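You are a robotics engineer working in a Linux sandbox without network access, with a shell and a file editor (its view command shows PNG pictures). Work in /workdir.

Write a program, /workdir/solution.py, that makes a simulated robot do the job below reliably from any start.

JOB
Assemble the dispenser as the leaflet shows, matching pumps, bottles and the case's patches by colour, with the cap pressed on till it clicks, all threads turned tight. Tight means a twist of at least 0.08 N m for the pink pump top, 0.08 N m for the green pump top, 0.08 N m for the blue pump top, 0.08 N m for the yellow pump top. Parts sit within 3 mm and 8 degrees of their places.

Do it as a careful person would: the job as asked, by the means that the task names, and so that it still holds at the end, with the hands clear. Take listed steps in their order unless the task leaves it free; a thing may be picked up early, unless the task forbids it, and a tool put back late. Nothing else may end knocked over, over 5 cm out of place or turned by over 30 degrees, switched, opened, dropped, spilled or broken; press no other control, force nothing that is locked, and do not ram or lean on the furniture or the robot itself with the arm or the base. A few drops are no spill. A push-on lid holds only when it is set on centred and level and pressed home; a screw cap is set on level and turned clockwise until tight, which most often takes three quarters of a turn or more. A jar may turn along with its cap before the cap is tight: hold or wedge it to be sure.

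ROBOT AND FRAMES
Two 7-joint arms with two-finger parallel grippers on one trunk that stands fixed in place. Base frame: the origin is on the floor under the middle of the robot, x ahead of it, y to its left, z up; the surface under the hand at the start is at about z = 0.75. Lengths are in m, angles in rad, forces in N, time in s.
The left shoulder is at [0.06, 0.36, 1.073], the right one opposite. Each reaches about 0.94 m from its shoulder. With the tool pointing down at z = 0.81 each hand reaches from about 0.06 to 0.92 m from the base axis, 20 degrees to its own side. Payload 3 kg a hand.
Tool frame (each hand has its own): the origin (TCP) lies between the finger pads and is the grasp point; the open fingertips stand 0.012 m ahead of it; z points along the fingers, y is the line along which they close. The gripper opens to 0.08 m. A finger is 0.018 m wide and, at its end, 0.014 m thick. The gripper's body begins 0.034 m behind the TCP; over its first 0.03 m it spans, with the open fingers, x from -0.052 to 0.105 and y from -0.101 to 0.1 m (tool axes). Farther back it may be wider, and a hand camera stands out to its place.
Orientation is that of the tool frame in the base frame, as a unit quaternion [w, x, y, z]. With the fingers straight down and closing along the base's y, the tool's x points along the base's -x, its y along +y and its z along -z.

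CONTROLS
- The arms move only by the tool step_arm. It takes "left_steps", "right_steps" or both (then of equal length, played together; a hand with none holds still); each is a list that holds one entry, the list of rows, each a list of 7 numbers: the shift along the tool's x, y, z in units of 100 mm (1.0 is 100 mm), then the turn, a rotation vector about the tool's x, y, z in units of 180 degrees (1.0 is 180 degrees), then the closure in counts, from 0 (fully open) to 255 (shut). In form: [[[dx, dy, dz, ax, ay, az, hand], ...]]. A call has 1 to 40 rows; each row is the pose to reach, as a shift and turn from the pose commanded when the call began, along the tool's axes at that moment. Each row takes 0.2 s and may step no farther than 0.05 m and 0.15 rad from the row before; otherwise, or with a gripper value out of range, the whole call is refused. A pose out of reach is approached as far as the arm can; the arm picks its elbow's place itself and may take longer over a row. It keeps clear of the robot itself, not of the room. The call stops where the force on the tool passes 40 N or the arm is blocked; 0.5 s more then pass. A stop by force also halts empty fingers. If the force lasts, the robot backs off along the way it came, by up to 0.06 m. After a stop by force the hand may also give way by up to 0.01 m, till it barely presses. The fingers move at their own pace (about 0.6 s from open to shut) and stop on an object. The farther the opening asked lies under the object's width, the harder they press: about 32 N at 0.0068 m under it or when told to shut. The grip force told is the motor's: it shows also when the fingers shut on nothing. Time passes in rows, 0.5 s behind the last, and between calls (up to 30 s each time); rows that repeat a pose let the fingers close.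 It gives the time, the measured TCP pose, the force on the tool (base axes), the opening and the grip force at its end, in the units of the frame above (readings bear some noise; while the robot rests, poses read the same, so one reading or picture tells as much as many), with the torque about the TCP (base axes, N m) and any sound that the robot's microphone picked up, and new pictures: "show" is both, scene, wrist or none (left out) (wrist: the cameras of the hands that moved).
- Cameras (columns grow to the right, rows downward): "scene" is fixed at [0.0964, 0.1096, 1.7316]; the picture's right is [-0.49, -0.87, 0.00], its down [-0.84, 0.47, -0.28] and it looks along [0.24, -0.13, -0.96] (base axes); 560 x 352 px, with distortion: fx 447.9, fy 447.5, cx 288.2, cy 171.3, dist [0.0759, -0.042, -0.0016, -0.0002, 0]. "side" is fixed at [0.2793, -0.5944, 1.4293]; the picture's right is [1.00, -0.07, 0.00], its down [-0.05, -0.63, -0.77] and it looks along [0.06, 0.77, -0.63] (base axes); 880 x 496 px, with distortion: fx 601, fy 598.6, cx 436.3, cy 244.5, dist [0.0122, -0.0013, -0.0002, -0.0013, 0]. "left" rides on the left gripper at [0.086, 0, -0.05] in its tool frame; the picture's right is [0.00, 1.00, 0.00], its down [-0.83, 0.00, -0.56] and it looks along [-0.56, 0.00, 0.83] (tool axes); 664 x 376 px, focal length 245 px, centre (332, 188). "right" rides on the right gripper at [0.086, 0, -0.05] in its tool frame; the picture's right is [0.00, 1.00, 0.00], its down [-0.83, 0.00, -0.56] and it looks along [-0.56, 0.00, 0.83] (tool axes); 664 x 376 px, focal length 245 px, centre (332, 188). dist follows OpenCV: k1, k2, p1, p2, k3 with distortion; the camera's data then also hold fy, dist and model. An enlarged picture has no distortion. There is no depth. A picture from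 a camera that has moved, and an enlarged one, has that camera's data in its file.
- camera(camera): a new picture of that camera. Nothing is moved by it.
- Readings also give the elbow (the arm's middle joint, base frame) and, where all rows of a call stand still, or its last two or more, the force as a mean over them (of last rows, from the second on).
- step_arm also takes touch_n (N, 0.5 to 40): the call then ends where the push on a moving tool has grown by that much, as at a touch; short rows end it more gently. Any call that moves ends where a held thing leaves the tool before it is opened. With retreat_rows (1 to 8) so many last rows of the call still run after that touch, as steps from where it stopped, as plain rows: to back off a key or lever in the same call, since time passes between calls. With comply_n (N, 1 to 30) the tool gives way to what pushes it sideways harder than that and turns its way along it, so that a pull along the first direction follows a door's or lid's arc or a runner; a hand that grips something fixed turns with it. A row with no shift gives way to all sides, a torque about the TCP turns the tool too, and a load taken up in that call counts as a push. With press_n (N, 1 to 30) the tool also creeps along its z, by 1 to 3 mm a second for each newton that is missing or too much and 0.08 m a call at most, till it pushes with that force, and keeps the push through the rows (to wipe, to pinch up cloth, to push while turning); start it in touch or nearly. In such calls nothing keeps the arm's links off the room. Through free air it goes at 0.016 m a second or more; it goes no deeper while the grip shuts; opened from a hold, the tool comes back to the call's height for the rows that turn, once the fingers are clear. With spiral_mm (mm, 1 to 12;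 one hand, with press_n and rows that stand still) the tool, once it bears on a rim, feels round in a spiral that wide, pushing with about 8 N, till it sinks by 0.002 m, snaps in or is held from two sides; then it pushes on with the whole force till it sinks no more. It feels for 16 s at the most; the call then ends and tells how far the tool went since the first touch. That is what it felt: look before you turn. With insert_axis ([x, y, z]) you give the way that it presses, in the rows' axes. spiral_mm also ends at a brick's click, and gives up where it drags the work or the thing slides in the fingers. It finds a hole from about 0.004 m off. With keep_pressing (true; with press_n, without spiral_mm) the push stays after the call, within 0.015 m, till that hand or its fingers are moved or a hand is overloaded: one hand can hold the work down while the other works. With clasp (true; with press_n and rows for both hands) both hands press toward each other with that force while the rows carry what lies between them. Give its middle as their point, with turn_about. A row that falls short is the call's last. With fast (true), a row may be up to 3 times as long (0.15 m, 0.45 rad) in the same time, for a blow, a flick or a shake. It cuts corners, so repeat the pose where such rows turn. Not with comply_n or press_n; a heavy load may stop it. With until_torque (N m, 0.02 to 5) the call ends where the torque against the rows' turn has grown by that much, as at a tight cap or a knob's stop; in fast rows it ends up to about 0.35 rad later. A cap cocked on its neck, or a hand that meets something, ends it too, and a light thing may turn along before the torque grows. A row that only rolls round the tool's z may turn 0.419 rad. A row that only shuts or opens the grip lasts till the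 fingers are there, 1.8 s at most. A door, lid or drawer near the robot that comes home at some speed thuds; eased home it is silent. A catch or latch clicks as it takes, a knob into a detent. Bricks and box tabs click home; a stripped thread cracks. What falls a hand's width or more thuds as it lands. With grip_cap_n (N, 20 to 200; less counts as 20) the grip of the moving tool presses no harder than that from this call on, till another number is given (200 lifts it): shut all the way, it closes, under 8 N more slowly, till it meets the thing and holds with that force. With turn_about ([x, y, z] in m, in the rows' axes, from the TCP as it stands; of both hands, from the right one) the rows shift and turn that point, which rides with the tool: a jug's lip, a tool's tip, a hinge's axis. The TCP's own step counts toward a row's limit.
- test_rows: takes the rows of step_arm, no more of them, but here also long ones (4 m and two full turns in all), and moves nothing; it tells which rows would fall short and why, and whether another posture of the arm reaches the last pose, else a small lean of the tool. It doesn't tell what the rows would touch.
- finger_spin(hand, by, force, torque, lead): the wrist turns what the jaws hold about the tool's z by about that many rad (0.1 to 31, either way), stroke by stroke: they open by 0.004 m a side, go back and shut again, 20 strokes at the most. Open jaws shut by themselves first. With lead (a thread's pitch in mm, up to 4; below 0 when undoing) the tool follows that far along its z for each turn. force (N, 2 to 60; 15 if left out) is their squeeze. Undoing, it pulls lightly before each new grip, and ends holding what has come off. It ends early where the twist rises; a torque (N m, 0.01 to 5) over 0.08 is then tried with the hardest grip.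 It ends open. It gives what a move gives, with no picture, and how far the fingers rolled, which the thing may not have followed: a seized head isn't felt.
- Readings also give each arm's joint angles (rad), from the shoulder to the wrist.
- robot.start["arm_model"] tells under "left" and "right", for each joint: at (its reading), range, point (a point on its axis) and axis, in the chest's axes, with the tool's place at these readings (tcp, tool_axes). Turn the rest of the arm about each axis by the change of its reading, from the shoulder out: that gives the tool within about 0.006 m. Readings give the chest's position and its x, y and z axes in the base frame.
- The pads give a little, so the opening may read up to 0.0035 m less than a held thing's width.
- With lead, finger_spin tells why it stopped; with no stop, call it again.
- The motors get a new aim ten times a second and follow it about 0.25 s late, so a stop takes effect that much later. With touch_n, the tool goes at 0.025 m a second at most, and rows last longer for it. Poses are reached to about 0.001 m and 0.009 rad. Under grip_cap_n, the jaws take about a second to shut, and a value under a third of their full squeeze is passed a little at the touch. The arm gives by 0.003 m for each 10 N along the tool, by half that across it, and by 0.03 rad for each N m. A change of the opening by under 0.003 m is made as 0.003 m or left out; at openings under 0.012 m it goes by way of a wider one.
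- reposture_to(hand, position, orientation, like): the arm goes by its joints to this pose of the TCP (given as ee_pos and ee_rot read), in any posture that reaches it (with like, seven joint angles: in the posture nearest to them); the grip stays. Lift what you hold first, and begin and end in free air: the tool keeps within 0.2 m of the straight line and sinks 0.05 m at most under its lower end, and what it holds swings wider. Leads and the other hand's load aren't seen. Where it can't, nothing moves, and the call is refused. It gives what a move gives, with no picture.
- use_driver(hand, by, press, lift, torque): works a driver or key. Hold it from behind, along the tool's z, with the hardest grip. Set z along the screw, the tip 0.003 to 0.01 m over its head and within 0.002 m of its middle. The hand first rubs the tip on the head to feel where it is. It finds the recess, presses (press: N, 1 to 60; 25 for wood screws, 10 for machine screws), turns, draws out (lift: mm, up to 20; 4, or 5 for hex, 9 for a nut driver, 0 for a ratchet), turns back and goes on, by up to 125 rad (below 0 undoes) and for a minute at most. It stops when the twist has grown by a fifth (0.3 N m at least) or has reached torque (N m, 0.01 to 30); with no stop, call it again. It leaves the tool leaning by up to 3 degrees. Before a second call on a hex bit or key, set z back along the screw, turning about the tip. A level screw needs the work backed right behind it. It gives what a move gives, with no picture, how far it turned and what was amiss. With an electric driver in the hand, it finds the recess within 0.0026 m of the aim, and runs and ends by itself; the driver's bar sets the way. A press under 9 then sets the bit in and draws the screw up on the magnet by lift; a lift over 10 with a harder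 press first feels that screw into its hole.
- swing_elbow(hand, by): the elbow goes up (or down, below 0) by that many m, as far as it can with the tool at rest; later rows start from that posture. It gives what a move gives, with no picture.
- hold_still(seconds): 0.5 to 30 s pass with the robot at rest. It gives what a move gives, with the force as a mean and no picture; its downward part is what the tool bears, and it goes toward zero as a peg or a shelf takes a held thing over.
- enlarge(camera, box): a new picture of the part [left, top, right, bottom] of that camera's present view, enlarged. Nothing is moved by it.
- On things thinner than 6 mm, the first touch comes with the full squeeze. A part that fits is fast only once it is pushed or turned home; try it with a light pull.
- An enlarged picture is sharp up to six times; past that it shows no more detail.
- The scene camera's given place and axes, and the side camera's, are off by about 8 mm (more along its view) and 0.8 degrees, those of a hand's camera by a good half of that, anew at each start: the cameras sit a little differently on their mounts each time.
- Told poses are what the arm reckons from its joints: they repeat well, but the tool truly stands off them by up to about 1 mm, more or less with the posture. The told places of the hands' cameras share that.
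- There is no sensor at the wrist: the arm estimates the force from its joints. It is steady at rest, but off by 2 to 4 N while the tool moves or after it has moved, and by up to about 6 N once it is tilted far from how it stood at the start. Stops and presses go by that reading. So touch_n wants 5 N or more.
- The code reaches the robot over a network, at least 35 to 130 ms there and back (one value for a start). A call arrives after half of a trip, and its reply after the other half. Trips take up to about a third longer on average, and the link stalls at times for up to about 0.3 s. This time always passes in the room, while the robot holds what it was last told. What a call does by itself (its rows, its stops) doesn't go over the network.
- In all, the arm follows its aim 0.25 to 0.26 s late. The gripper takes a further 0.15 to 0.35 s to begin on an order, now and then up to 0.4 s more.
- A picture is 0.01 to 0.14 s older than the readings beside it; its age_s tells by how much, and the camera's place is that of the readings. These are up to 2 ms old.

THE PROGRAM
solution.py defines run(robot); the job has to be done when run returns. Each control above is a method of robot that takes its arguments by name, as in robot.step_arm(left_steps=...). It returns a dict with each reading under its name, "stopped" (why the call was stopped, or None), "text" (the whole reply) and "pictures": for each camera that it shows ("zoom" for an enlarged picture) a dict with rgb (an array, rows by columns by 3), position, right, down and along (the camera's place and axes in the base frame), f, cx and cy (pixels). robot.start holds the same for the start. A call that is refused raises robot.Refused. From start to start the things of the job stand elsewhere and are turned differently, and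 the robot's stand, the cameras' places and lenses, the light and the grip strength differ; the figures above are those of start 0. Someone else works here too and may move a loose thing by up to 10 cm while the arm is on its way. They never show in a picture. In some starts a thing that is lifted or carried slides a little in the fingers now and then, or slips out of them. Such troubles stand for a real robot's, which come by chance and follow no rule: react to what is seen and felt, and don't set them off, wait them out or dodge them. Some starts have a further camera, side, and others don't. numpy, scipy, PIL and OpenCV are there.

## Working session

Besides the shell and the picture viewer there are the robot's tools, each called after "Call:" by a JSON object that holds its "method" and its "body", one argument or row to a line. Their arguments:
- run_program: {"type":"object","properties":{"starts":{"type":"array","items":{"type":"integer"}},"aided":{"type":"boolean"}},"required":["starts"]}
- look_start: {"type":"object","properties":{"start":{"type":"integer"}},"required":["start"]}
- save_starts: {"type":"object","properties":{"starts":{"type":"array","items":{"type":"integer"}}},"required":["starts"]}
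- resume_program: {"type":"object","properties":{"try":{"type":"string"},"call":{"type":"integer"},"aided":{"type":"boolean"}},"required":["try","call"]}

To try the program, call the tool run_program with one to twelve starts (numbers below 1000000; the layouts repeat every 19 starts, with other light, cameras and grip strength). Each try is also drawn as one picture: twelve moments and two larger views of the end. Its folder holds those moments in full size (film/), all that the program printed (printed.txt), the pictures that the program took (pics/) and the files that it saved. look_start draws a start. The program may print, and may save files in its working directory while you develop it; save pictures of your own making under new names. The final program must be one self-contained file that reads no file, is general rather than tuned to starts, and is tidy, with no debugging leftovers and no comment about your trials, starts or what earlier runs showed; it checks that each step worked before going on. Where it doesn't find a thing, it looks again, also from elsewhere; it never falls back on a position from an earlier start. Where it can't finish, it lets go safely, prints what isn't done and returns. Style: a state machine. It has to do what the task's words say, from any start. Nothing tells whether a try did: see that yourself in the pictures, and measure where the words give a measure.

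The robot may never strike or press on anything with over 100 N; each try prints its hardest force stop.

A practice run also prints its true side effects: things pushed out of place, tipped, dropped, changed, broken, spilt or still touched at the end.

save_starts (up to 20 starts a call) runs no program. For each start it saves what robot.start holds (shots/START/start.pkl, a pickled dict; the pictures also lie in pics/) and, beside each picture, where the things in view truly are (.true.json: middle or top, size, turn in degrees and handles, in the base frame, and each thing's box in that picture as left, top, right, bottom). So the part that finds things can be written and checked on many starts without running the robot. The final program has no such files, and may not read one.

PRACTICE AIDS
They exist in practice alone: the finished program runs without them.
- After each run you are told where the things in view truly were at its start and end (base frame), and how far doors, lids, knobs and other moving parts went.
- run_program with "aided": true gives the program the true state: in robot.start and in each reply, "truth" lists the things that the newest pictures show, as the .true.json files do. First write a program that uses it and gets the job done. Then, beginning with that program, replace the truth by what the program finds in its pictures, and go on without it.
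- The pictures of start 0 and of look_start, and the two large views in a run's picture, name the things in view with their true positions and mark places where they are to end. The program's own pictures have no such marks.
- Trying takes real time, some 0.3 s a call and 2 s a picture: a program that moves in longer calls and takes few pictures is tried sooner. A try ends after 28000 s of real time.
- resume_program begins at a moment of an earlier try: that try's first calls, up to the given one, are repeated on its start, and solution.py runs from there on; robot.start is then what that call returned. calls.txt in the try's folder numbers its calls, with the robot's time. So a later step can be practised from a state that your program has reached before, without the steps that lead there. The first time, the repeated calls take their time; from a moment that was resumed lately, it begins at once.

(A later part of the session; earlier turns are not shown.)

Call:
{"method": "run_program", "body": {
  "starts": [314,315,316,317,318,319,320,321,322,323]
}}

```text
start 314: the program ran to its end; ended at 614 s after 323 calls; force stops 0; side effects: none; picture: runs/034_start314/film.png
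truly, at the start (base frame, m): dispenser case middle [0.402, -0.04, 0.78], turned -110.0 degrees; pink travel bottle middle [0.381, 0.124, 0.806], turned -82.0 degrees; green travel bottle middle [0.457, 0.271, 0.762], turned 126.0 degrees; blue travel bottle middle [0.389, 0.071, 0.806], turned -82.0 degrees; yellow travel bottle middle [0.373, 0.178, 0.806], turned -82.0 degrees; pink pump top middle [0.376, -0.211, 0.819], turned -87.0 degrees; green pump top middle [0.38, -0.319, 0.819], turned -87.0 degrees; blue pump top middle [0.373, -0.157, 0.819], turned -87.0 degrees; yellow pump top middle [0.378, -0.265, 0.819], turned -87.0 degrees; dispenser cap middle [0.273, 0.073, 0.796], turned 98.0 degrees; hand soap pump middle [0.726, -0.236, 0.937], slid to -0.0 (shut 0.0, open 0.013); hand soap bottle collar middle [0.734, -0.243, 0.836], turned -132.0 degrees; pump rack middle [0.377, -0.238, 0.794], turned -87.0 degrees; crumpled tissue middle [0.622, 0.269, 0.757], its own corners [[0.555, 0.282, 0.76], [0.608, 0.205, 0.758], [0.688, 0.249, 0.756], [0.653, 0.336, 0.755]], 74% lying open; hand soap bottle middle [0.734, -0.243, 0.828], turned -132.0 degrees; dispenser leaflet middle [0.556, -0.041, 0.883], turned -91.0 degrees
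truly, at the end (base frame, m): dispenser case middle [0.405, -0.049, 0.78], turned -108.0 degrees; pink travel bottle middle [0.396, -0.033, 0.797], turned -18.0 degrees; green travel bottle middle [0.388, -0.058, 0.797], turned 162.0 degrees; blue travel bottle middle [0.413, -0.065, 0.797], turned -18.0 degrees; yellow travel bottle middle [0.421, -0.041, 0.797], turned -18.0 degrees; pink pump top middle [0.396, -0.032, 0.813], turned -109.0 degrees; green pump top middle [0.388, -0.058, 0.813], turned -106.0 degrees; blue pump top middle [0.412, -0.065, 0.813], turned -110.0 degrees; yellow pump top middle [0.421, -0.041, 0.813], turned -110.0 degrees; dispenser cap middle [0.405, -0.049, 0.835], turned 72.0 degrees; dispenser leaflet middle [0.556, -0.041, 0.883], turned -91.0 degrees; pump rack middle [0.377, -0.238, 0.794], turned -87.0 degrees; bottle board middle [0.338, 0.145, 0.763], turned -83.0 degrees; right desk drawer middle [0.39, -0.053, 0.649], slid to 0.0 (shut 0.0, open 0.35); hand soap pump middle [0.726, -0.236, 0.937], slid to -0.0 (shut 0.0, open 0.013); hand soap bottle collar middle [0.734, -0.243, 0.836], turned -132.0 degrees
truly, parts that move: hand soap pump slides from 0 (shut) to 13 (open) mm: -0 at the start, -0 to -0 on the way, -0 at the end; sprayer button slides from 0 (shut) to 4 (open) mm: -0 at the start, -0 to -0 on the way, -0 at the end; right desk drawer slides from 0 (shut) to 350 (open) mm: 0 at the start, 0 to 0 on the way, 0 at the end; left desk drawer slides from 0 (shut) to 350 (open) mm: 0 at the start, 0 to 0 on the way, 0 at the end
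The dispenser is assembled.

start 315: the program ran to its end; ended at 601 s after 327 calls; force stops 0; side effects: none; picture: runs/034_start315/film.png
truly, at the start (base frame, m): dispenser case middle [0.399, -0.116, 0.78], turned -88.0 degrees; pink travel bottle middle [0.365, 0.026, 0.806], turned -91.0 degrees; green travel bottle middle [0.469, 0.147, 0.762], turned -4.0 degrees; blue travel bottle middle [0.364, -0.028, 0.806], turned -91.0 degrees; yellow travel bottle middle [0.366, 0.08, 0.806], turned -91.0 degrees; pink pump top middle [0.356, -0.259, 0.819], turned -93.0 degrees; green pump top middle [0.352, -0.367, 0.819], turned -93.0 degrees; blue pump top middle [0.359, -0.205, 0.819], turned -93.0 degrees; yellow pump top middle [0.354, -0.313, 0.819], turned -93.0 degrees; dispenser cap middle [0.273, 0.018, 0.796], turned 134.0 degrees; dispenser leaflet middle [0.565, -0.11, 0.883], turned -90.0 degrees; hand soap pump middle [0.726, -0.286, 0.937], slid to -0.0 (shut 0.0, open 0.013); pump rack middle [0.356, -0.286, 0.794], turned -93.0 degrees; hand soap bottle collar middle [0.734, -0.293, 0.836], turned -132.0 degrees; hand soap bottle middle [0.734, -0.293, 0.828], turned -132.0 degrees; bottle board middle [0.325, 0.053, 0.763], turned -91.0 degrees
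truly, at the end (base frame, m): dispenser case middle [0.399, -0.12, 0.78], turned -90.0 degrees; pink travel bottle middle [0.386, -0.106, 0.797], turned -90.0 degrees; green travel bottle middle [0.386, -0.132, 0.797], turned 180.0 degrees; blue travel bottle middle [0.412, -0.132, 0.797], turned -90.0 degrees; yellow travel bottle middle [0.411, -0.107, 0.797], turned -90.0 degrees; pink pump top middle [0.385, -0.106, 0.813], turned -92.0 degrees; green pump top middle [0.385, -0.132, 0.813], turned -93.0 degrees; blue pump top middle [0.411, -0.132, 0.813], turned -92.0 degrees; yellow pump top middle [0.411, -0.107, 0.813], turned -92.0 degrees; dispenser cap middle [0.399, -0.12, 0.835], turned 180.0 degrees; dispenser leaflet middle [0.565, -0.11, 0.883], turned -90.0 degrees; pump rack middle [0.356, -0.286, 0.794], turned -93.0 degrees; bottle board middle [0.325, 0.055, 0.763], turned -92.0 degrees; right desk drawer middle [0.39, -0.103, 0.649], slid to 0.0 (shut 0.0, open 0.35); hand soap pump middle [0.726, -0.286, 0.937], slid to -0.0 (shut 0.0, open 0.013); hand soap bottle collar middle [0.734, -0.293, 0.836], turned -132.0 degrees
truly, parts that move: hand soap pump slides from 0 (shut) to 13 (open) mm: -0 at the start, -0 to -0 on the way, -0 at the end; sprayer button slides from 0 (shut) to 4 (open) mm: -0 at the start, -0 to -0 on the way, -0 at the end; right desk drawer slides from 0 (shut) to 350 (open) mm: 0 at the start, 0 to 0 on the way, 0 at the end; left desk drawer slides from 0 (shut) to 350 (open) mm: 0 at the start, 0 to 0 on the way, 0 at the end; laptop lid turns from 0 (shut) to 135 (open) degrees: -0 at the start, -0 to -0 on the way, -0 at the end
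The dispenser is assembled.

start 316: the program ran to its end; ended at 657 s after 363 calls; force stops 0; side effects: none; picture: runs/034_start316/film.png
truly, at the start (base frame, m): dispenser case middle [0.545, 0.078, 0.78], turned -90.0 degrees; pink travel bottle middle [0.517, 0.229, 0.806], turned -96.0 degrees; green travel bottle middle [0.602, 0.41, 0.762], turned -27.0 degrees; blue travel bottle middle [0.511, 0.175, 0.806], turned -96.0 degrees; yellow travel bottle middle [0.523, 0.282, 0.806], turned -96.0 degrees; pink pump top middle [0.493, -0.073, 0.819], turned -101.0 degrees; green pump top middle [0.473, -0.179, 0.819], turned -101.0 degrees; blue pump top middle [0.503, -0.02, 0.819], turned -101.0 degrees; yellow pump top middle [0.483, -0.126, 0.819], turned -101.0 degrees; dispenser cap middle [0.426, 0.372, 0.793], turned 146.0 degrees; hand soap pump middle [0.876, -0.086, 0.937], slid to -0.0 (shut 0.0, open 0.013); dispenser leaflet middle [0.689, -0.006, 0.883], turned -91.0 degrees; hand soap bottle collar middle [0.884, -0.093, 0.836], turned -132.0 degrees; bottle board middle [0.48, 0.26, 0.763], turned -96.0 degrees; hand soap bottle middle [0.884, -0.093, 0.828], turned -132.0 degrees; pump rack middle [0.489, -0.099, 0.794], turned -101.0 degrees
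truly, at the end (base frame, m): dispenser case middle [0.546, 0.079, 0.78], turned -93.0 degrees; pink travel bottle middle [0.533, 0.092, 0.797], turned -93.0 degrees; green travel bottle middle [0.532, 0.067, 0.797], turned 177.0 degrees; blue travel bottle middle [0.558, 0.065, 0.797], turned -93.0 degrees; yellow travel bottle middle [0.559, 0.091, 0.797], turned -93.0 degrees; pink pump top middle [0.533, 0.092, 0.813], turned -94.0 degrees; green pump top middle [0.532, 0.067, 0.813], turned -96.0 degrees; blue pump top middle [0.558, 0.065, 0.813], turned -95.0 degrees; yellow pump top middle [0.558, 0.091, 0.813], turned -98.0 degrees; dispenser cap middle [0.546, 0.079, 0.835], turned 177.0 degrees; dispenser leaflet middle [0.689, -0.006, 0.883], turned -91.0 degrees; pump rack middle [0.489, -0.099, 0.794], turned -101.0 degrees; bottle board middle [0.477, 0.26, 0.763], turned -98.0 degrees; right desk drawer middle [0.54, 0.097, 0.649], slid to 0.0 (shut 0.0, open 0.35); hand soap pump middle [0.876, -0.086, 0.937], slid to -0.0 (shut 0.0, open 0.013); pointed cap middle [0.877, 0.035, 0.841], turned -90.0 degrees
truly, parts that move: hand soap pump slides from 0 (shut) to 13 (open) mm: -0 at the start, -0 to -0 on the way, -0 at the end; right desk drawer slides from 0 (shut) to 350 (open) mm: 0 at the start, 0 to 0 on the way, 0 at the end; left desk drawer slides from 0 (shut) to 350 (open) mm: 0 at the start, 0 to 0 on the way, 0 at the end
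Setback (move the green bottle): the left arm was stopped: stopped in row 3 (left hand): the held thing left the tool; the commanded pose is now the measured one
The dispenser is assembled.

start 317: the program ran to its end; ended at 622 s after 327 calls; force stops 0; side effects: none; picture: runs/034_start317/film.png
truly, at the start (base frame, m): dispenser case middle [0.427, 0.082, 0.78], turned -97.0 degrees; pink travel bottle middle [0.417, 0.242, 0.806], turned -95.0 degrees; green travel bottle middle [0.398, 0.379, 0.806], turned -123.0 degrees; blue travel bottle middle [0.412, 0.188, 0.806], turned -95.0 degrees; yellow travel bottle middle [0.422, 0.296, 0.806], turned -95.0 degrees; pink pump top middle [0.402, -0.075, 0.819], turned -101.0 degrees; green pump top middle [0.38, -0.181, 0.819], turned -101.0 degrees; blue pump top middle [0.412, -0.022, 0.819], turned -101.0 degrees; yellow pump top middle [0.391, -0.128, 0.819], turned -101.0 degrees; dispenser cap middle [0.309, 0.318, 0.796], turned 91.0 degrees; hand soap pump middle [0.776, -0.086, 0.937], slid to -0.0 (shut 0.0, open 0.013); pump rack middle [0.397, -0.101, 0.794], turned -101.0 degrees; dispenser leaflet middle [0.595, 0.09, 0.883], turned -93.0 degrees; bottle board middle [0.379, 0.273, 0.763], turned -95.0 degrees; hand soap bottle middle [0.784, -0.093, 0.828], turned -132.0 degrees; crumpled tissue middle [0.672, 0.419, 0.757], its own corners [[0.605, 0.432, 0.76], [0.658, 0.355, 0.758], [0.738, 0.399, 0.756], [0.703, 0.486, 0.755]], 74% lying open
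truly, at the end (base frame, m): dispenser case middle [0.422, 0.083, 0.78], turned -98.0 degrees; pink travel bottle middle [0.41, 0.098, 0.797], turned -98.0 degrees; green travel bottle middle [0.407, 0.072, 0.797], turned -8.0 degrees; blue travel bottle middle [0.433, 0.068, 0.797], turned -98.0 degrees; yellow travel bottle middle [0.437, 0.095, 0.797], turned -98.0 degrees; pink pump top middle [0.41, 0.098, 0.813], turned -99.0 degrees; green pump top middle [0.407, 0.072, 0.813], turned -99.0 degrees; blue pump top middle [0.432, 0.069, 0.813], turned -100.0 degrees; yellow pump top middle [0.436, 0.095, 0.813], turned -100.0 degrees; dispenser cap middle [0.422, 0.083, 0.835], turned 82.0 degrees; dispenser leaflet middle [0.595, 0.09, 0.883], turned -93.0 degrees; pump rack middle [0.397, -0.101, 0.794], turned -101.0 degrees; bottle board middle [0.379, 0.272, 0.763], turned -96.0 degrees; right desk drawer middle [0.44, 0.097, 0.649], slid to 0.0 (shut 0.0, open 0.35)
truly, parts that move: hand soap pump slides from 0 (shut) to 13 (open) mm: -0 at the start, -0 to -0 on the way, -0 at the end; sprayer button slides from 0 (shut) to 4 (open) mm: -0 at the start, -0 to -0 on the way, -0 at the end; right desk drawer slides from 0 (shut) to 350 (open) mm: 0 at the start, 0 to 0 on the way, 0 at the end
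The dispenser is assembled.

start 318: the program ran to its end; ended at 584 s after 301 calls; force stops 0; side effects: none; picture: runs/034_start318/film.png
truly, at the start (base frame, m): dispenser case middle [0.377, -0.037, 0.78], turned -61.0 degrees; pink travel bottle middle [0.385, 0.113, 0.806], turned -99.0 degrees; green travel bottle middle [0.403, 0.22, 0.806], turned -99.0 degrees; blue travel bottle middle [0.413, 0.063, 0.806], turned 112.0 degrees; yellow travel bottle middle [0.394, 0.167, 0.806], turned -99.0 degrees; pink pump top middle [0.329, -0.227, 0.819], turned -94.0 degrees; green pump top middle [0.322, -0.334, 0.819], turned -94.0 degrees; blue pump top middle [0.332, -0.173, 0.819], turned -94.0 degrees; yellow pump top middle [0.325, -0.28, 0.819], turned -94.0 degrees; dispenser cap middle [0.25, 0.115, 0.794], turned 111.0 degrees; hand soap pump middle [0.726, -0.236, 0.937], slid to -0.0 (shut 0.0, open 0.013); hand soap bottle collar middle [0.734, -0.243, 0.836], turned -132.0 degrees; hand soap bottle middle [0.734, -0.243, 0.828], turned -132.0 degrees; dispenser leaflet middle [0.56, -0.082, 0.883], turned -90.0 degrees; leather pouch middle [0.753, 0.048, 0.789]; crumpled tissue middle [0.622, 0.269, 0.757], its own corners [[0.555, 0.282, 0.76], [0.608, 0.205, 0.758], [0.688, 0.249, 0.756], [0.653, 0.336, 0.755]], 74% lying open
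truly, at the end (base frame, m): dispenser case middle [0.379, -0.034, 0.78], turned -62.0 degrees; pink travel bottle middle [0.361, -0.028, 0.797], turned -151.0 degrees; green travel bottle middle [0.374, -0.051, 0.797], turned -152.0 degrees; blue travel bottle middle [0.396, -0.039, 0.797], turned 28.0 degrees; yellow travel bottle middle [0.384, -0.016, 0.797], turned -61.0 degrees; pink pump top middle [0.361, -0.029, 0.813], turned -63.0 degrees; green pump top middle [0.373, -0.051, 0.813], turned -63.0 degrees; blue pump top middle [0.395, -0.039, 0.813], turned -63.0 degrees; yellow pump top middle [0.383, -0.017, 0.813], turned -63.0 degrees; dispenser cap middle [0.379, -0.034, 0.835], turned 118.0 degrees; dispenser leaflet middle [0.56, -0.082, 0.883], turned -90.0 degrees; bottle board middle [0.349, 0.148, 0.763], turned -100.0 degrees; pump rack middle [0.328, -0.253, 0.794], turned -94.0 degrees; right desk drawer middle [0.39, -0.053, 0.649], slid to 0.0 (shut 0.0, open 0.35); pointed cap middle [0.726, -0.115, 0.841], turned -90.0 degrees; hand soap pump middle [0.726, -0.236, 0.937], slid to -0.0 (shut 0.0, open 0.013)
truly, parts that move: hand soap pump slides from 0 (shut) to 13 (open) mm: -0 at the start, -0 to -0 on the way, -0 at the end; sprayer button slides from 0 (shut) to 4 (open) mm: -0 at the start, -0 to -0 on the way, -0 at the end; right desk drawer slides from 0 (shut) to 350 (open) mm: 0 at the start, 0 to 0 on the way, 0 at the end
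The dispenser is assembled.

start 319: the program ran to its end; ended at 593 s after 324 calls; force stops 0; side effects: none; picture: runs/034_start319/film.png
truly, at the start (base frame, m): dispenser case middle [0.392, -0.117, 0.78], turned -91.0 degrees; pink travel bottle middle [0.359, 0.031, 0.806], turned -107.0 degrees; green travel bottle middle [0.363, 0.153, 0.806], turned 2.0 degrees; blue travel bottle middle [0.343, -0.021, 0.806], turned -107.0 degrees; yellow travel bottle middle [0.402, 0.073, 0.806], turned 72.0 degrees; pink pump top middle [0.334, -0.272, 0.819], turned -77.0 degrees; green pump top middle [0.359, -0.377, 0.819], turned -77.0 degrees; blue pump top middle [0.321, -0.219, 0.819], turned -77.0 degrees; yellow pump top middle [0.346, -0.324, 0.819], turned -77.0 degrees; dispenser cap middle [0.262, 0.069, 0.796], turned -31.0 degrees; dispenser leaflet middle [0.562, -0.105, 0.883], turned -89.0 degrees; bottle board middle [0.328, 0.068, 0.763], turned -107.0 degrees; hand soap pump middle [0.726, -0.286, 0.937], slid to -0.0 (shut 0.0, open 0.013); hand soap bottle collar middle [0.734, -0.293, 0.836], turned -132.0 degrees; pump rack middle [0.34, -0.298, 0.794], turned -77.0 degrees; hand soap bottle middle [0.734, -0.293, 0.828], turned -132.0 degrees
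truly, at the end (base frame, m): dispenser case middle [0.389, -0.117, 0.78], turned -91.0 degrees; pink travel bottle middle [0.376, -0.104, 0.797], turned -91.0 degrees; green travel bottle middle [0.376, -0.129, 0.797], turned -91.0 degrees; blue travel bottle middle [0.402, -0.129, 0.797], turned -91.0 degrees; yellow travel bottle middle [0.402, -0.104, 0.797], turned -1.0 degrees; pink pump top middle [0.375, -0.104, 0.813], turned -92.0 degrees; green pump top middle [0.375, -0.129, 0.813], turned -91.0 degrees; blue pump top middle [0.402, -0.129, 0.813], turned -92.0 degrees; yellow pump top middle [0.402, -0.104, 0.813], turned -93.0 degrees; dispenser cap middle [0.389, -0.117, 0.835], turned 0.0 degrees; dispenser leaflet middle [0.562, -0.105, 0.883], turned -89.0 degrees; pump rack middle [0.341, -0.298, 0.794], turned -77.0 degrees; bottle board middle [0.327, 0.069, 0.763], turned -109.0 degrees; right desk drawer middle [0.39, -0.103, 0.649], slid to 0.0 (shut 0.0, open 0.35); hand soap pump middle [0.726, -0.286, 0.937], slid to -0.0 (shut 0.0, open 0.013); hand soap bottle collar middle [0.734, -0.293, 0.836], turned -132.0 degrees
truly, parts that move: hand soap pump slides from 0 (shut) to 13 (open) mm: -0 at the start, -0 to -0 on the way, -0 at the end; sprayer button slides from 0 (shut) to 4 (open) mm: -0 at the start, -0 to -0 on the way, -0 at the end; right desk drawer slides from 0 (shut) to 350 (open) mm: 0 at the start, 0 to 0 on the way, 0 at the end
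The dispenser is assembled.

start 320: the program ran to its end; ended at 595 s after 312 calls; force stops 0; side effects: none; picture: runs/034_start320/film.png
truly, at the start (base frame, m): dispenser case middle [0.466, -0.015, 0.78], turned -86.0 degrees; pink travel bottle middle [0.488, 0.164, 0.806], turned -83.0 degrees; green travel bottle middle [0.506, 0.29, 0.806], turned 31.0 degrees; blue travel bottle middle [0.495, 0.11, 0.806], turned -83.0 degrees; yellow travel bottle middle [0.481, 0.217, 0.806], turned -83.0 degrees; pink pump top middle [0.437, -0.172, 0.819], turned -85.0 degrees; green pump top middle [0.447, -0.28, 0.819], turned -85.0 degrees; blue pump top middle [0.433, -0.118, 0.819], turned -85.0 degrees; yellow pump top middle [0.442, -0.226, 0.819], turned -85.0 degrees; dispenser cap middle [0.367, 0.184, 0.796], turned 157.0 degrees; pump rack middle [0.44, -0.199, 0.794], turned -85.0 degrees; hand soap pump middle [0.826, -0.186, 0.937], slid to -0.0 (shut 0.0, open 0.013); bottle board middle [0.445, 0.185, 0.763], turned -83.0 degrees; dispenser leaflet middle [0.658, -0.01, 0.883], turned -91.0 degrees; crumpled tissue middle [0.722, 0.319, 0.757], its own corners [[0.655, 0.332, 0.76], [0.708, 0.255, 0.758], [0.788, 0.299, 0.756], [0.753, 0.386, 0.755]], 74% lying open; hand soap bottle collar middle [0.834, -0.193, 0.836], turned -132.0 degrees
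truly, at the end (base frame, m): dispenser case middle [0.466, -0.015, 0.78], turned -86.0 degrees; pink travel bottle middle [0.453, -0.003, 0.797], turned -86.0 degrees; green travel bottle middle [0.454, -0.029, 0.797], turned -86.0 degrees; blue travel bottle middle [0.48, -0.027, 0.797], turned -86.0 degrees; yellow travel bottle middle [0.479, -0.001, 0.797], turned -86.0 degrees; pink pump top middle [0.452, -0.003, 0.813], turned -84.0 degrees; green pump top middle [0.454, -0.029, 0.813], turned -84.0 degrees; blue pump top middle [0.479, -0.027, 0.813], turned -88.0 degrees; yellow pump top middle [0.478, -0.001, 0.813], turned -88.0 degrees; dispenser cap middle [0.466, -0.015, 0.835], turned -176.0 degrees; dispenser leaflet middle [0.658, -0.01, 0.883], turned -91.0 degrees; pump rack middle [0.44, -0.199, 0.794], turned -85.0 degrees; bottle board middle [0.444, 0.185, 0.763], turned -84.0 degrees; right desk drawer middle [0.49, -0.003, 0.649], slid to 0.0 (shut 0.0, open 0.35); hand soap pump middle [0.826, -0.186, 0.937], slid to -0.0 (shut 0.0, open 0.013); hand soap bottle collar middle [0.834, -0.193, 0.836], turned -132.0 degrees
truly, parts that move: hand soap pump slides from 0 (shut) to 13 (open) mm: -0 at the start, -0 to -0 on the way, -0 at the end; right desk drawer slides from 0 (shut) to 350 (open) mm: 0 at the start, 0 to 0 on the way, 0 at the end
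The dispenser is assembled.

start 321: the program ran to its end; ended at 629 s after 335 calls; force stops 0; side effects: none; picture: runs/034_start321/film.png
truly, at the start (base frame, m): dispenser case middle [0.4, -0.053, 0.78], turned -89.0 degrees; pink travel bottle middle [0.393, 0.098, 0.806], turned -79.0 degrees; green travel bottle middle [0.405, 0.186, 0.806], turned -131.0 degrees; blue travel bottle middle [0.403, 0.045, 0.806], turned -79.0 degrees; yellow travel bottle middle [0.419, 0.146, 0.806], turned 14.0 degrees; pink pump top middle [0.334, -0.216, 0.819], turned -92.0 degrees; green pump top middle [0.33, -0.324, 0.819], turned -92.0 degrees; blue pump top middle [0.337, -0.162, 0.819], turned -92.0 degrees; yellow pump top middle [0.332, -0.27, 0.819], turned -92.0 degrees; dispenser cap middle [0.264, 0.056, 0.794], turned 149.0 degrees; hand soap pump middle [0.726, -0.236, 0.937], slid to -0.0 (shut 0.0, open 0.013); dispenser leaflet middle [0.565, -0.06, 0.883], turned -90.0 degrees; hand soap bottle collar middle [0.734, -0.243, 0.836], turned -132.0 degrees; bottle board middle [0.349, 0.117, 0.763], turned -79.0 degrees; crumpled tissue middle [0.622, 0.269, 0.757], its own corners [[0.555, 0.282, 0.76], [0.608, 0.205, 0.758], [0.688, 0.249, 0.756], [0.653, 0.336, 0.755]], 74% lying open; hand soap bottle middle [0.734, -0.243, 0.828], turned -132.0 degrees
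truly, at the end (base frame, m): dispenser case middle [0.398, -0.055, 0.78], turned -90.0 degrees; pink travel bottle middle [0.385, -0.042, 0.797], turned -90.0 degrees; green travel bottle middle [0.385, -0.068, 0.797], turned 90.0 degrees; blue travel bottle middle [0.411, -0.068, 0.797], turned -90.0 degrees; yellow travel bottle middle [0.411, -0.042, 0.797], turned 90.0 degrees; pink pump top middle [0.385, -0.042, 0.813], turned -89.0 degrees; green pump top middle [0.385, -0.068, 0.813], turned -92.0 degrees; blue pump top middle [0.411, -0.068, 0.813], turned -91.0 degrees; yellow pump top middle [0.411, -0.042, 0.813], turned -91.0 degrees; dispenser cap middle [0.398, -0.055, 0.835], turned 180.0 degrees; dispenser leaflet middle [0.565, -0.06, 0.883], turned -90.0 degrees; pump rack middle [0.334, -0.243, 0.794], turned -93.0 degrees; bottle board middle [0.35, 0.116, 0.763], turned -80.0 degrees; right desk drawer middle [0.39, -0.053, 0.649], slid to 0.0 (shut 0.0, open 0.35); pointed cap middle [0.726, -0.115, 0.841], turned -90.0 degrees; hand soap pump middle [0.726, -0.236, 0.937], slid to -0.0 (shut 0.0, open 0.013)
truly, parts that move: hand soap pump slides from 0 (shut) to 13 (open) mm: -0 at the start, -0 to -0 on the way, -0 at the end; sprayer button slides from 0 (shut) to 4 (open) mm: -0 at the start, -0 to -0 on the way, -0 at the end; right desk drawer slides from 0 (shut) to 350 (open) mm: 0 at the start, 0 to 0 on the way, 0 at the end
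The dispenser is assembled.

start 322: the program ran to its end; ended at 637 s after 343 calls; force stops 0; side effects: none; picture: runs/034_start322/film.png
truly, at the start (base frame, m): dispenser case middle [0.528, 0.118, 0.78], turned -93.0 degrees; pink travel bottle middle [0.523, 0.264, 0.806], turned -91.0 degrees; green travel bottle middle [0.526, 0.372, 0.806], turned -91.0 degrees; blue travel bottle middle [0.479, 0.125, 0.762], turned -15.0 degrees; yellow travel bottle middle [0.525, 0.318, 0.806], turned -91.0 degrees; pink pump top middle [0.507, -0.068, 0.819], turned -101.0 degrees; green pump top middle [0.487, -0.174, 0.819], turned -101.0 degrees; blue pump top middle [0.517, -0.015, 0.819], turned -101.0 degrees; yellow pump top middle [0.497, -0.121, 0.819], turned -101.0 degrees; dispenser cap middle [0.422, 0.22, 0.796], turned -124.0 degrees; pump rack middle [0.502, -0.095, 0.794], turned -101.0 degrees; bottle board middle [0.484, 0.292, 0.763], turned -91.0 degrees; dispenser leaflet middle [0.701, 0.098, 0.883], turned -93.0 degrees; hand soap pump middle [0.876, -0.086, 0.937], slid to -0.0 (shut 0.0, open 0.013); hand soap bottle collar middle [0.884, -0.093, 0.836], turned -132.0 degrees; hand soap bottle middle [0.884, -0.093, 0.828], turned -132.0 degrees
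truly, at the end (base frame, m): dispenser case middle [0.527, 0.117, 0.78], turned -93.0 degrees; pink travel bottle middle [0.514, 0.131, 0.797], turned -93.0 degrees; green travel bottle middle [0.513, 0.105, 0.797], turned -92.0 degrees; blue travel bottle middle [0.539, 0.104, 0.797], turned 88.0 degrees; yellow travel bottle middle [0.54, 0.13, 0.797], turned -93.0 degrees; pink pump top middle [0.514, 0.131, 0.813], turned -94.0 degrees; green pump top middle [0.513, 0.105, 0.813], turned -95.0 degrees; blue pump top middle [0.539, 0.104, 0.813], turned -95.0 degrees; yellow pump top middle [0.54, 0.13, 0.813], turned -94.0 degrees; dispenser cap middle [0.527, 0.117, 0.835], turned -92.0 degrees; dispenser leaflet middle [0.701, 0.098, 0.883], turned -93.0 degrees; bottle board middle [0.484, 0.293, 0.763], turned -92.0 degrees; pump rack middle [0.502, -0.095, 0.794], turned -101.0 degrees; right desk drawer middle [0.54, 0.097, 0.649], slid to 0.0 (shut 0.0, open 0.35); pointed cap middle [0.877, 0.035, 0.841], turned -90.0 degrees; hand soap pump middle [0.876, -0.086, 0.937], slid to -0.0 (shut 0.0, open 0.013)
truly, parts that move: hand soap pump slides from 0 (shut) to 13 (open) mm: -0 at the start, -0 to -0 on the way, -0 at the end; right desk drawer slides from 0 (shut) to 350 (open) mm: 0 at the start, 0 to 0 on the way, 0 at the end; left desk drawer slides from 0 (shut) to 350 (open) mm: 0 at the start, 0 to 0 on the way, 0 at the end
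The dispenser is assembled.

start 323: the program ran to its end; ended at 575 s after 303 calls; force stops 0; side effects: none; picture: runs/034_start323/film.png
truly, at the start (base frame, m): dispenser case middle [0.423, 0.054, 0.78], turned -96.0 degrees; pink travel bottle middle [0.406, 0.194, 0.806], turned -101.0 degrees; green travel bottle middle [0.426, 0.3, 0.806], turned -101.0 degrees; blue travel bottle middle [0.427, 0.125, 0.806], turned 100.0 degrees; yellow travel bottle middle [0.416, 0.247, 0.806], turned -101.0 degrees; pink pump top middle [0.379, -0.102, 0.819], turned -93.0 degrees; green pump top middle [0.374, -0.21, 0.819], turned -93.0 degrees; blue pump top middle [0.381, -0.048, 0.819], turned -93.0 degrees; yellow pump top middle [0.376, -0.156, 0.819], turned -93.0 degrees; dispenser cap middle [0.32, 0.217, 0.796], turned -120.0 degrees; dispenser leaflet middle [0.596, 0.068, 0.883], turned -88.0 degrees; crumpled tissue middle [0.672, 0.369, 0.757], its own corners [[0.605, 0.382, 0.76], [0.658, 0.305, 0.758], [0.738, 0.349, 0.756], [0.703, 0.436, 0.755]], 74% lying open; bottle board middle [0.371, 0.228, 0.763], turned -101.0 degrees; hand soap pump middle [0.776, -0.136, 0.937], slid to -0.0 (shut 0.0, open 0.013); pump rack middle [0.378, -0.129, 0.794], turned -93.0 degrees; USB plug middle [0.816, 0.296, 0.758], turned 82.0 degrees
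truly, at the end (base frame, m): dispenser case middle [0.42, 0.054, 0.78], turned -96.0 degrees; pink travel bottle middle [0.409, 0.069, 0.797], turned -96.0 degrees; green travel bottle middle [0.406, 0.043, 0.797], turned -96.0 degrees; blue travel bottle middle [0.432, 0.04, 0.797], turned -6.0 degrees; yellow travel bottle middle [0.435, 0.066, 0.797], turned -96.0 degrees; pink pump top middle [0.409, 0.069, 0.813], turned -99.0 degrees; green pump top middle [0.406, 0.043, 0.813], turned -95.0 degrees; blue pump top middle [0.432, 0.04, 0.813], turned -97.0 degrees; yellow pump top middle [0.435, 0.066, 0.813], turned -99.0 degrees; dispenser cap middle [0.42, 0.054, 0.835], turned -96.0 degrees; dispenser leaflet middle [0.596, 0.068, 0.883], turned -88.0 degrees; pump rack middle [0.378, -0.129, 0.794], turned -93.0 degrees; bottle board middle [0.371, 0.228, 0.763], turned -101.0 degrees; right desk drawer middle [0.44, 0.047, 0.649], slid to 0.0 (shut 0.0, open 0.35); pointed cap middle [0.777, -0.015, 0.841], turned -90.0 degrees; hand soap pump middle [0.776, -0.136, 0.937], slid to -0.0 (shut 0.0, open 0.013)
truly, parts that move: hand soap pump slides from 0 (shut) to 13 (open) mm: -0 at the start, -0 to -0 on the way, -0 at the end; sprayer button slides from 0 (shut) to 4 (open) mm: -0 at the start, -0 to -0 on the way, -0 at the end; right desk drawer slides from 0 (shut) to 350 (open) mm: 0 at the start, 0 to 0 on the way, 0 at the end
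The dispenser is assembled.
```

View /workdir/runs/034_start316/film.png

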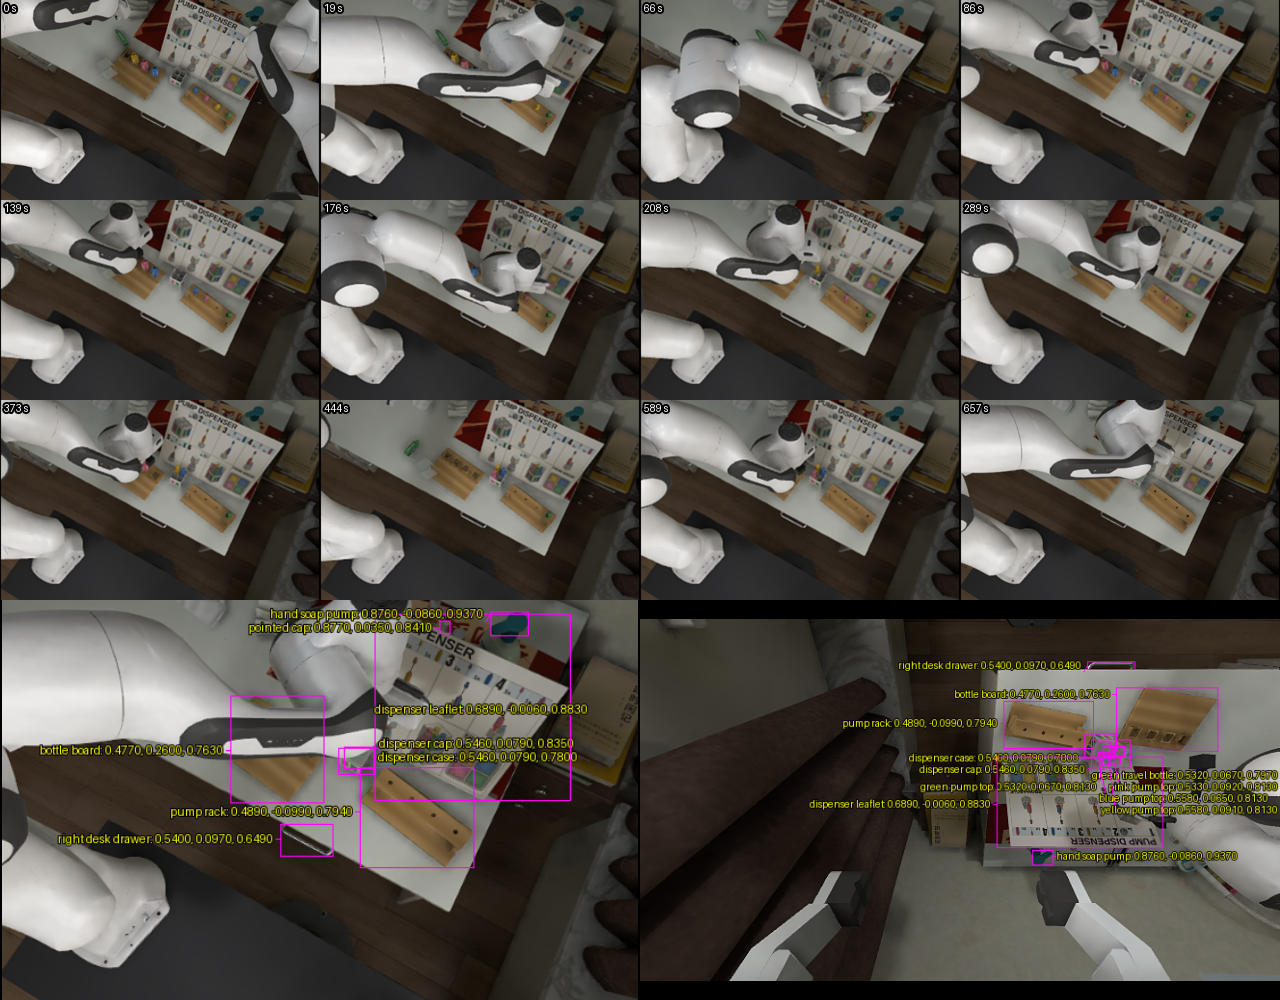

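```bash
cd /workdir; cat dev/s1.py
```

```text
"""Assemble the four-bottle pump dispenser.

For each colour, in the leaflet's order, the pump is screwed into its bottle while a
socket of the board holds the bottle, and the bottle is lowered into the case's cell
behind the patches of that colour.  The cap is pressed on last.

The things are found with the hand cameras, by fitting their known shapes to the
pictures.  The job itself is the state machine `Job` at the end of the file.
"""
import copy
import functools
import itertools
from collections import Counter, namedtuple

import cv2
import numpy as np
from scipy.optimize import least_squares
from scipy.spatial import ConvexHull
from scipy.spatial.transform import Rotation

MM = 0.001
DEG = np.pi / 180
X, Y, Z = np.eye(3)
QUARTERS = np.arange(4) * 90 * DEG
TABLE = 0.75
COLOURS = ("yellow", "blue", "pink", "green")       # in the leaflet's order


# ---------------------------------------------------------------------------- geometry

def turn(vector):
    return Rotation.from_rotvec(vector).as_matrix()


def turn_vector(matrix):
    return Rotation.from_matrix(matrix).as_rotvec()


def unit(vector):
    return vector / np.maximum(np.linalg.norm(vector, axis=-1, keepdims=True), 1e-12)


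def wrap(angle, period=2 * np.pi):
    return (angle + period / 2) % period - period / 2


def heading(vector):
    return np.arctan2(vector[1], vector[0])


def ramp(value, low, high):
    return np.clip((value - low) / (high - low), 0, 1)


class Pose:
    """A place and an orientation."""

    def __init__(self, pos=(0, 0, 0), rot=None):
        self.pos = np.array(pos, float)
        self.rot = np.eye(3) if rot is None else rot

    def __matmul__(self, other):
        return Pose(self.apply(other.pos), self.rot @ other.rot)

    def inverse(self):
        return Pose(-self.pos @ self.rot, self.rot.T)

    def apply(self, points):
        return np.asarray(points) @ self.rot.T + self.pos

    def shifted(self, shift):
        return Pose(self.pos + shift, self.rot)

    def turned(self, vector, about):
        rot = turn(vector)
        return Pose(about + rot @ (self.pos - about), rot @ self.rot)

    @property
    def axis(self):
        return self.rot[:, 2]

    @property
    def tilt(self):
        return np.arccos(np.clip(self.rot[2, 2], -1, 1))

    @property
    def yaw(self):
        return np.arctan2(self.rot[1, 0] - self.rot[0, 1], self.rot[0, 0] + self.rot[1, 1])


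def upright(pos, yaw=0.0):
    return Pose(pos, turn(Z * yaw))


def spun(pose, angle):
    """The pose turned about its own long axis."""
    return pose @ upright((0, 0, 0), angle)


def lying(direction):
    """The orientation of a thing that lies flat with its top toward that heading."""
    return turn(Z * direction) @ turn(Y * 90 * DEG)


def levelled(pose, step):
    """The same lying pose, rolled about its long axis by whole steps till its x points down."""
    return spun(pose, step * round(heading(-pose.rot[2]) / step))


def pointing_down(yaw=0.0, pitch=0.0):
    """A tool orientation.  At yaw 0 the camera is on the -x side; pitch raises it."""
    return turn(Z * yaw) @ np.diag([-1.0, 1.0, -1.0]) @ turn(Y * pitch)


# ------------------------------------------------------------------------------ shapes
# Sizes are given in mm.  The z of each shape is its long axis, and its front faces -x.

def ring(radius, z):
    angles = np.arange(24) * 15 * DEG
    return np.c_[radius * np.cos(angles), radius * np.sin(angles), np.full(24, z)] * MM


def square(half, z, corner):
    """A square with rounded corners."""
    points = []
    for k, (i, j) in enumerate([(1, 1), (-1, 1), (-1, -1), (1, -1)]):
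        for angle in (90 * k + np.array([0, 45, 90])) * DEG:
            points.append([i * (half - corner) + corner * np.cos(angle),
                           j * (half - corner) + corner * np.sin(angle), z])
    return np.array(points) * MM


def block(xs, ys, zs):
    return np.array(list(itertools.product(xs, ys, zs))) * MM


def rectangle(xs, ys, zs):
    """Corners in their order round a rectangle; one of the three holds a single value."""
    return block(xs, ys, zs)[[0, 1, 3, 2]]


class Solid:
    """A convex piece of a thing.  Its outline is looked for in the given material."""

    def __init__(self, material, *point_sets):
        self.material = material
        self.points = np.vstack(point_sets)
        self.planes = np.unique(ConvexHull(self.points).equations.round(7), axis=0)

    def crossings(self, eye, points):
        """For each sight line and each face: at what share of its length it meets the face's plane, and how fast."""
        rate = (points - eye) @ self.planes[:, :3].T + 1e-12
        return -(self.planes[:, :3] @ eye + self.planes[:, 3]) / rate, rate

    def hides(self, eye, points, reach=1.0):
        """Which sight lines from the eye pass through this piece before `reach` of their length."""
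        crossing, rate = self.crossings(eye, points)
        enters = np.where(rate < 0, crossing, 0).max(axis=1)
        leaves = np.where(rate > 0, crossing, reach).min(axis=1)
        return enters < np.minimum(leaves, reach)

    def glares(self, eye, points, directions):
        """Which points of the outline border a face that is seen so flat that it mirrors its background."""
        inward = unit(np.cross(directions, points - eye))
        inward *= np.sign((inward * (self.points.mean(axis=0) - points)).sum(axis=1, keepdims=True))
        crossing, rate = self.crossings(eye, points + inward * 0.8 * MM)
        face = np.where(rate < 0, crossing, 0).argmax(axis=1)
        return -rate[np.arange(len(points)), face] < 0.17 * np.linalg.norm(points - eye, axis=1)


class Mark:
    """A closed line on a face.  Inside it there is more (sign 1) or less (-1) of the material."""

    def __init__(self, material, points, normal=Z, sign=1):
        self.material, self.points, self.normal, self.sign = material, points, normal, sign


class Shape:
    """Solids and marks to fit, and spots (material, weight, points, normal) to search by."""

    def __init__(self, solids, marks=(), spots=()):
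        self.solids, self.marks, self.spots = list(solids), list(marks), list(spots)
        self.points = np.vstack([solid.points for solid in self.solids])
        self.middle = (self.points.min(axis=0) + self.points.max(axis=0)) / 2
        self.radius = np.linalg.norm(self.points - self.middle, axis=1).max()

    def resting(self, spot, rot):
        """The pose in which it is turned so, with its middle over the spot and its lowest point level with it."""
        return Pose(spot - rot @ self.middle * [1, 1, 0] - Z * (self.points @ rot[2]).min(), rot)


PUMP_LOOSE = 82 * MM            # collar's lower edge over the bottle's foot, just set on
PUMP_TIGHT = 78 * MM            # the same, screwed home
PUMP_TUBE = 70 * MM             # from the collar's lower edge to the tube's end
THREAD_PITCH = 2.5 * MM
THREAD_TURN = 538 * DEG         # from setting on to tight
CASE_RIM = 60 * MM
CASE_FLOOR = 2 * MM
CELL_OFFSET = 12.7 * MM
CELLS = {"yellow": (1, 1), "blue": (1, -1), "pink": (-1, 1), "green": (-1, -1)}
CAP_SEAT = 50 * MM              # cap's lower edge over the case's foot when it is home
BOARD_TOP = 12 * MM
SOCKET_TOP = 26 * MM
SOCKETS = [np.array([40, y, 12]) * MM for y in (-81, -27, 27, 81)]
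RACK_TOP = 88 * MM


def bottle_body(colour, *shoulder):
    return Solid(colour, square(8.3, 0, 1.2), square(11.4, 2.8, 1.2), square(11.4, 73.6, 1.2),
                 square(10.5, 76.3, 1.2), ring(*shoulder))


def pump_solids(colour, z=0):
    return [Solid(colour, ring(9.1, z), ring(9.7, z + 0.6), ring(9.7, z + 13.6), ring(8.7, z + 14.6)),
            Solid(None, ring(3.5, z + 14), ring(3.5, z + 21)),
            Solid(colour, ring(7.1, z + 20.7), ring(7.1, z + 32), ring(6, z + 33.1))]


def bottle_shape(colour):
    return Shape([bottle_body(colour, 7.5, 80.3), Solid(colour, ring(7.5, 78), ring(7.5, 89))],
                 [Mark("light", ring(5.4, 89), sign=-1)],
                 [(colour, 1, block([0], [0], range(8, 89, 13)), None),
                  (colour, 1, block((-7, 7), (-7, 7), (20, 45, 70)), None),
                  (colour, -0.4, block((-20, 20), (-20, 20), (20, 45, 70)), None),
                  (colour, -1, block([0], [0], (-14, 104)), None)])


def pump_shape(colour):
    tube = [Solid("plain", ring(4.3, 0), ring(4.3, -10), ring(1.6, -16)),
            Solid("plain", ring(1.6, -15), ring(1.6, -70))]
    return Shape(pump_solids(colour) + tube, [],
                 [(colour, 2, block([0], [0], (4, 10, 24, 30)), None),
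                  (colour, 1, block((-5, 5), (-5, 5), [8]), None),
                  (colour, -0.5, block((-15, 15), (-15, 15), (8, 26)), None),
                  (colour, -1, block([0], [0], (-25, 48)), None)])


def dispenser_shape(colour, collar_height, pump_edges=True):
    """A bottle with its pump on."""
    return Shape([bottle_body(colour, 9, 78.2)] + pump_solids(colour if pump_edges else None, collar_height / MM), [],
                 [(colour, 1, block([0], [0], (8, 22, 36, 50, 64, 76, 86, 105)), None),
                  (colour, 1, block((-7, 7), (-7, 7), (20, 45, 70)), None),
                  (colour, -0.4, block((-20, 20), (-20, 20), (20, 50, 90)), None),
                  (colour, -1, block([0], [0], (-14, 126)), None)])


def case_shape():
    marks = [Mark("light", square(26.6, 60, 5)), Mark("light", square(25, 60, 4), sign=-1),
             Mark("light", rectangle((-21, 21), (-0.9, 0.9), [56])),
             Mark("light", rectangle((-0.9, 0.9), (-21, 21), [56]))]
    spots = []
    for colour, (i, j) in CELLS.items():
        for normal, order in ((i * X, [0, 1, 2]), (j * Y, [1, 0, 2])):
            out, side = (i, j) if order[0] == 0 else (j, i)
            patch = rectangle([29.2 * out], (3.6 * side, 19.4 * side), (12.8, 44.4))
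            marks.append(Mark(colour, patch[:, order], normal))
            inside = block([29.2 * out], (8 * side, 15 * side), (19, 29, 39))
            around = block([29.2 * out], [11.6 * side], (5, 53))
            spots += [(colour, 1, inside[:, order], normal), (colour, -1, around[:, order], normal)]
    return Shape([Solid(None, square(28.6, 0, 6), square(28.6, 50, 6)),
                  Solid(None, square(26.1, 50, 5), square(26.1, 55.5, 5))], marks, spots)


def cap_shape():
    return Shape([Solid("clear", square(28.9, 0, 4.5), square(28.9, 69, 4.5))],
                 [Mark("clear", square(28.9, 69, 4.5))])


def board_shape():
    solids = [Solid("wood", block((-80, 80), (-110, 110), (0, 12)))]
    marks = []
    for socket in SOCKETS:
        middle = socket * [1, 1, 0]
        solids.append(Solid(None, square(15.3, 12, 4) + middle, square(15.3, 25.7, 4) + middle))
        marks += [Mark("plain", square(15.5, 26, 4) + middle),
                  Mark("light", square(12.6, 25.8, 2) + middle, sign=-1)]
    around = np.vstack([block((-92, 92), (-90, -30, 30, 90), [6]),
                        block((-60, 0, 60), (-122, 122), [6])])
    return Shape(solids, marks, [("wood", 1, block((-70, -25, 25, 70), range(-100, 101, 50), [12]), None),
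                                 ("wood", -1, around, None)])


def rack_shape():
    around = np.vstack([block((-64, 64), (-90, -30, 30, 90), [5]), block((-30, 30), (-130, 130), [5]),
                        block([0], (-130, 130), [88])])
    return Shape([Solid("wood", block((-50, 50), (-115, 115), (0, 10))),
                  Solid("wood", block((-20, 20), (-108, 108), (82, 88))),
                  Solid("wood", block((-20, 20), (-108, -102), (10, 82))),
                  Solid("wood", block((-20, 20), (102, 108), (10, 82)))], [],
                 [("wood", 1, block((-40, 40), range(-105, 106, 70), [10]), None),
                  ("wood", 1, block((-12, 12), (-100, -54, 0, 54, 100), [88]), None),
                  ("wood", -1, around, None)])


def finger_blocks(opening):
    """The fingers at that opening, in the tool frame."""
    pieces = [((-9, 9), (0, 14), (-9, 11)), ((-10, 10), (6, 20), (-18, -9)),
              ((-11, 11), (12, 27), (-36, -18))]
    return [block(xs, side * (np.array(ys) + opening / 2 / MM), zs)
            for side in (-1, 1) for xs, ys, zs in pieces]


def surface_points(corners, spacing):
    """Points all over the faces of a block."""
    low, high = corners.min(axis=0), corners.max(axis=0)
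    counts = np.ceil((high - low) / spacing).astype(int) + 1
    points = np.array(list(itertools.product(*map(np.linspace, low, high, counts))))
    return points[((points == low) | (points == high)).any(axis=1)]


@functools.lru_cache(maxsize=None)
def finger_points(opening):
    return np.vstack([surface_points(corners, 4 * MM) for corners in finger_blocks(opening)])


HAND_POINTS = np.vstack([surface_points(block(xs, ys, zs), spacing * MM) for xs, ys, zs, spacing in [
    ((-24, 24), (-101, 101), (-60, -35), 10), ((-32, 32), (-104, 104), (-110, -60), 20),
    ((-52, -20), (-30, 30), (-85, -45), 12), ((66, 105), (-20, 20), (-75, -34), 10),
    ((20, 90), (-20, 20), (-110, -60), 20), ((-55, 55), (-55, 55), (-270, -110), 30)]])


class Thing:
    """A thing on the table.  Its pose is None while it is not known."""

    def __init__(self, name, shape, least_quality=0.5, colour=None):
        self.name, self.shape, self.least_quality, self.colour = name, shape, least_quality, colour
        self.host, self.place, self.handled = None, None, False

    @property
    def held(self):
        return self.host is not None and not isinstance(self.host, Thing)

    def put(self, place, host=None):
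        """Note its place: in the base frame, or in a host (a thing or a hand) that it goes along with."""
        self.host, self.place = host, place

    @property
    def pose(self):
        if self.host is None:
            return self.place
        return None if self.host.pose is None else self.host.pose @ self.place

    @property
    def middle(self):
        return self.pose.apply(self.shape.middle)

    @property
    def points(self):
        return self.pose.apply(self.shape.points)

    @property
    def pieces(self):
        return [self.pose.apply(solid.points) for solid in self.shape.solids]

    def parts(self, material, eye):
        """Its pieces of that material, and its marks of it that face the eye."""
        pose = self.pose
        marks = [mark for mark in self.shape.marks if (pose.inverse().apply(eye) - mark.points[0]) @ mark.normal > 0]
        return [pose.apply(part.points) for part in self.shape.solids + marks if part.material == material]

    @property
    def stands(self):
        return self.pose.tilt < 25 * DEG
```

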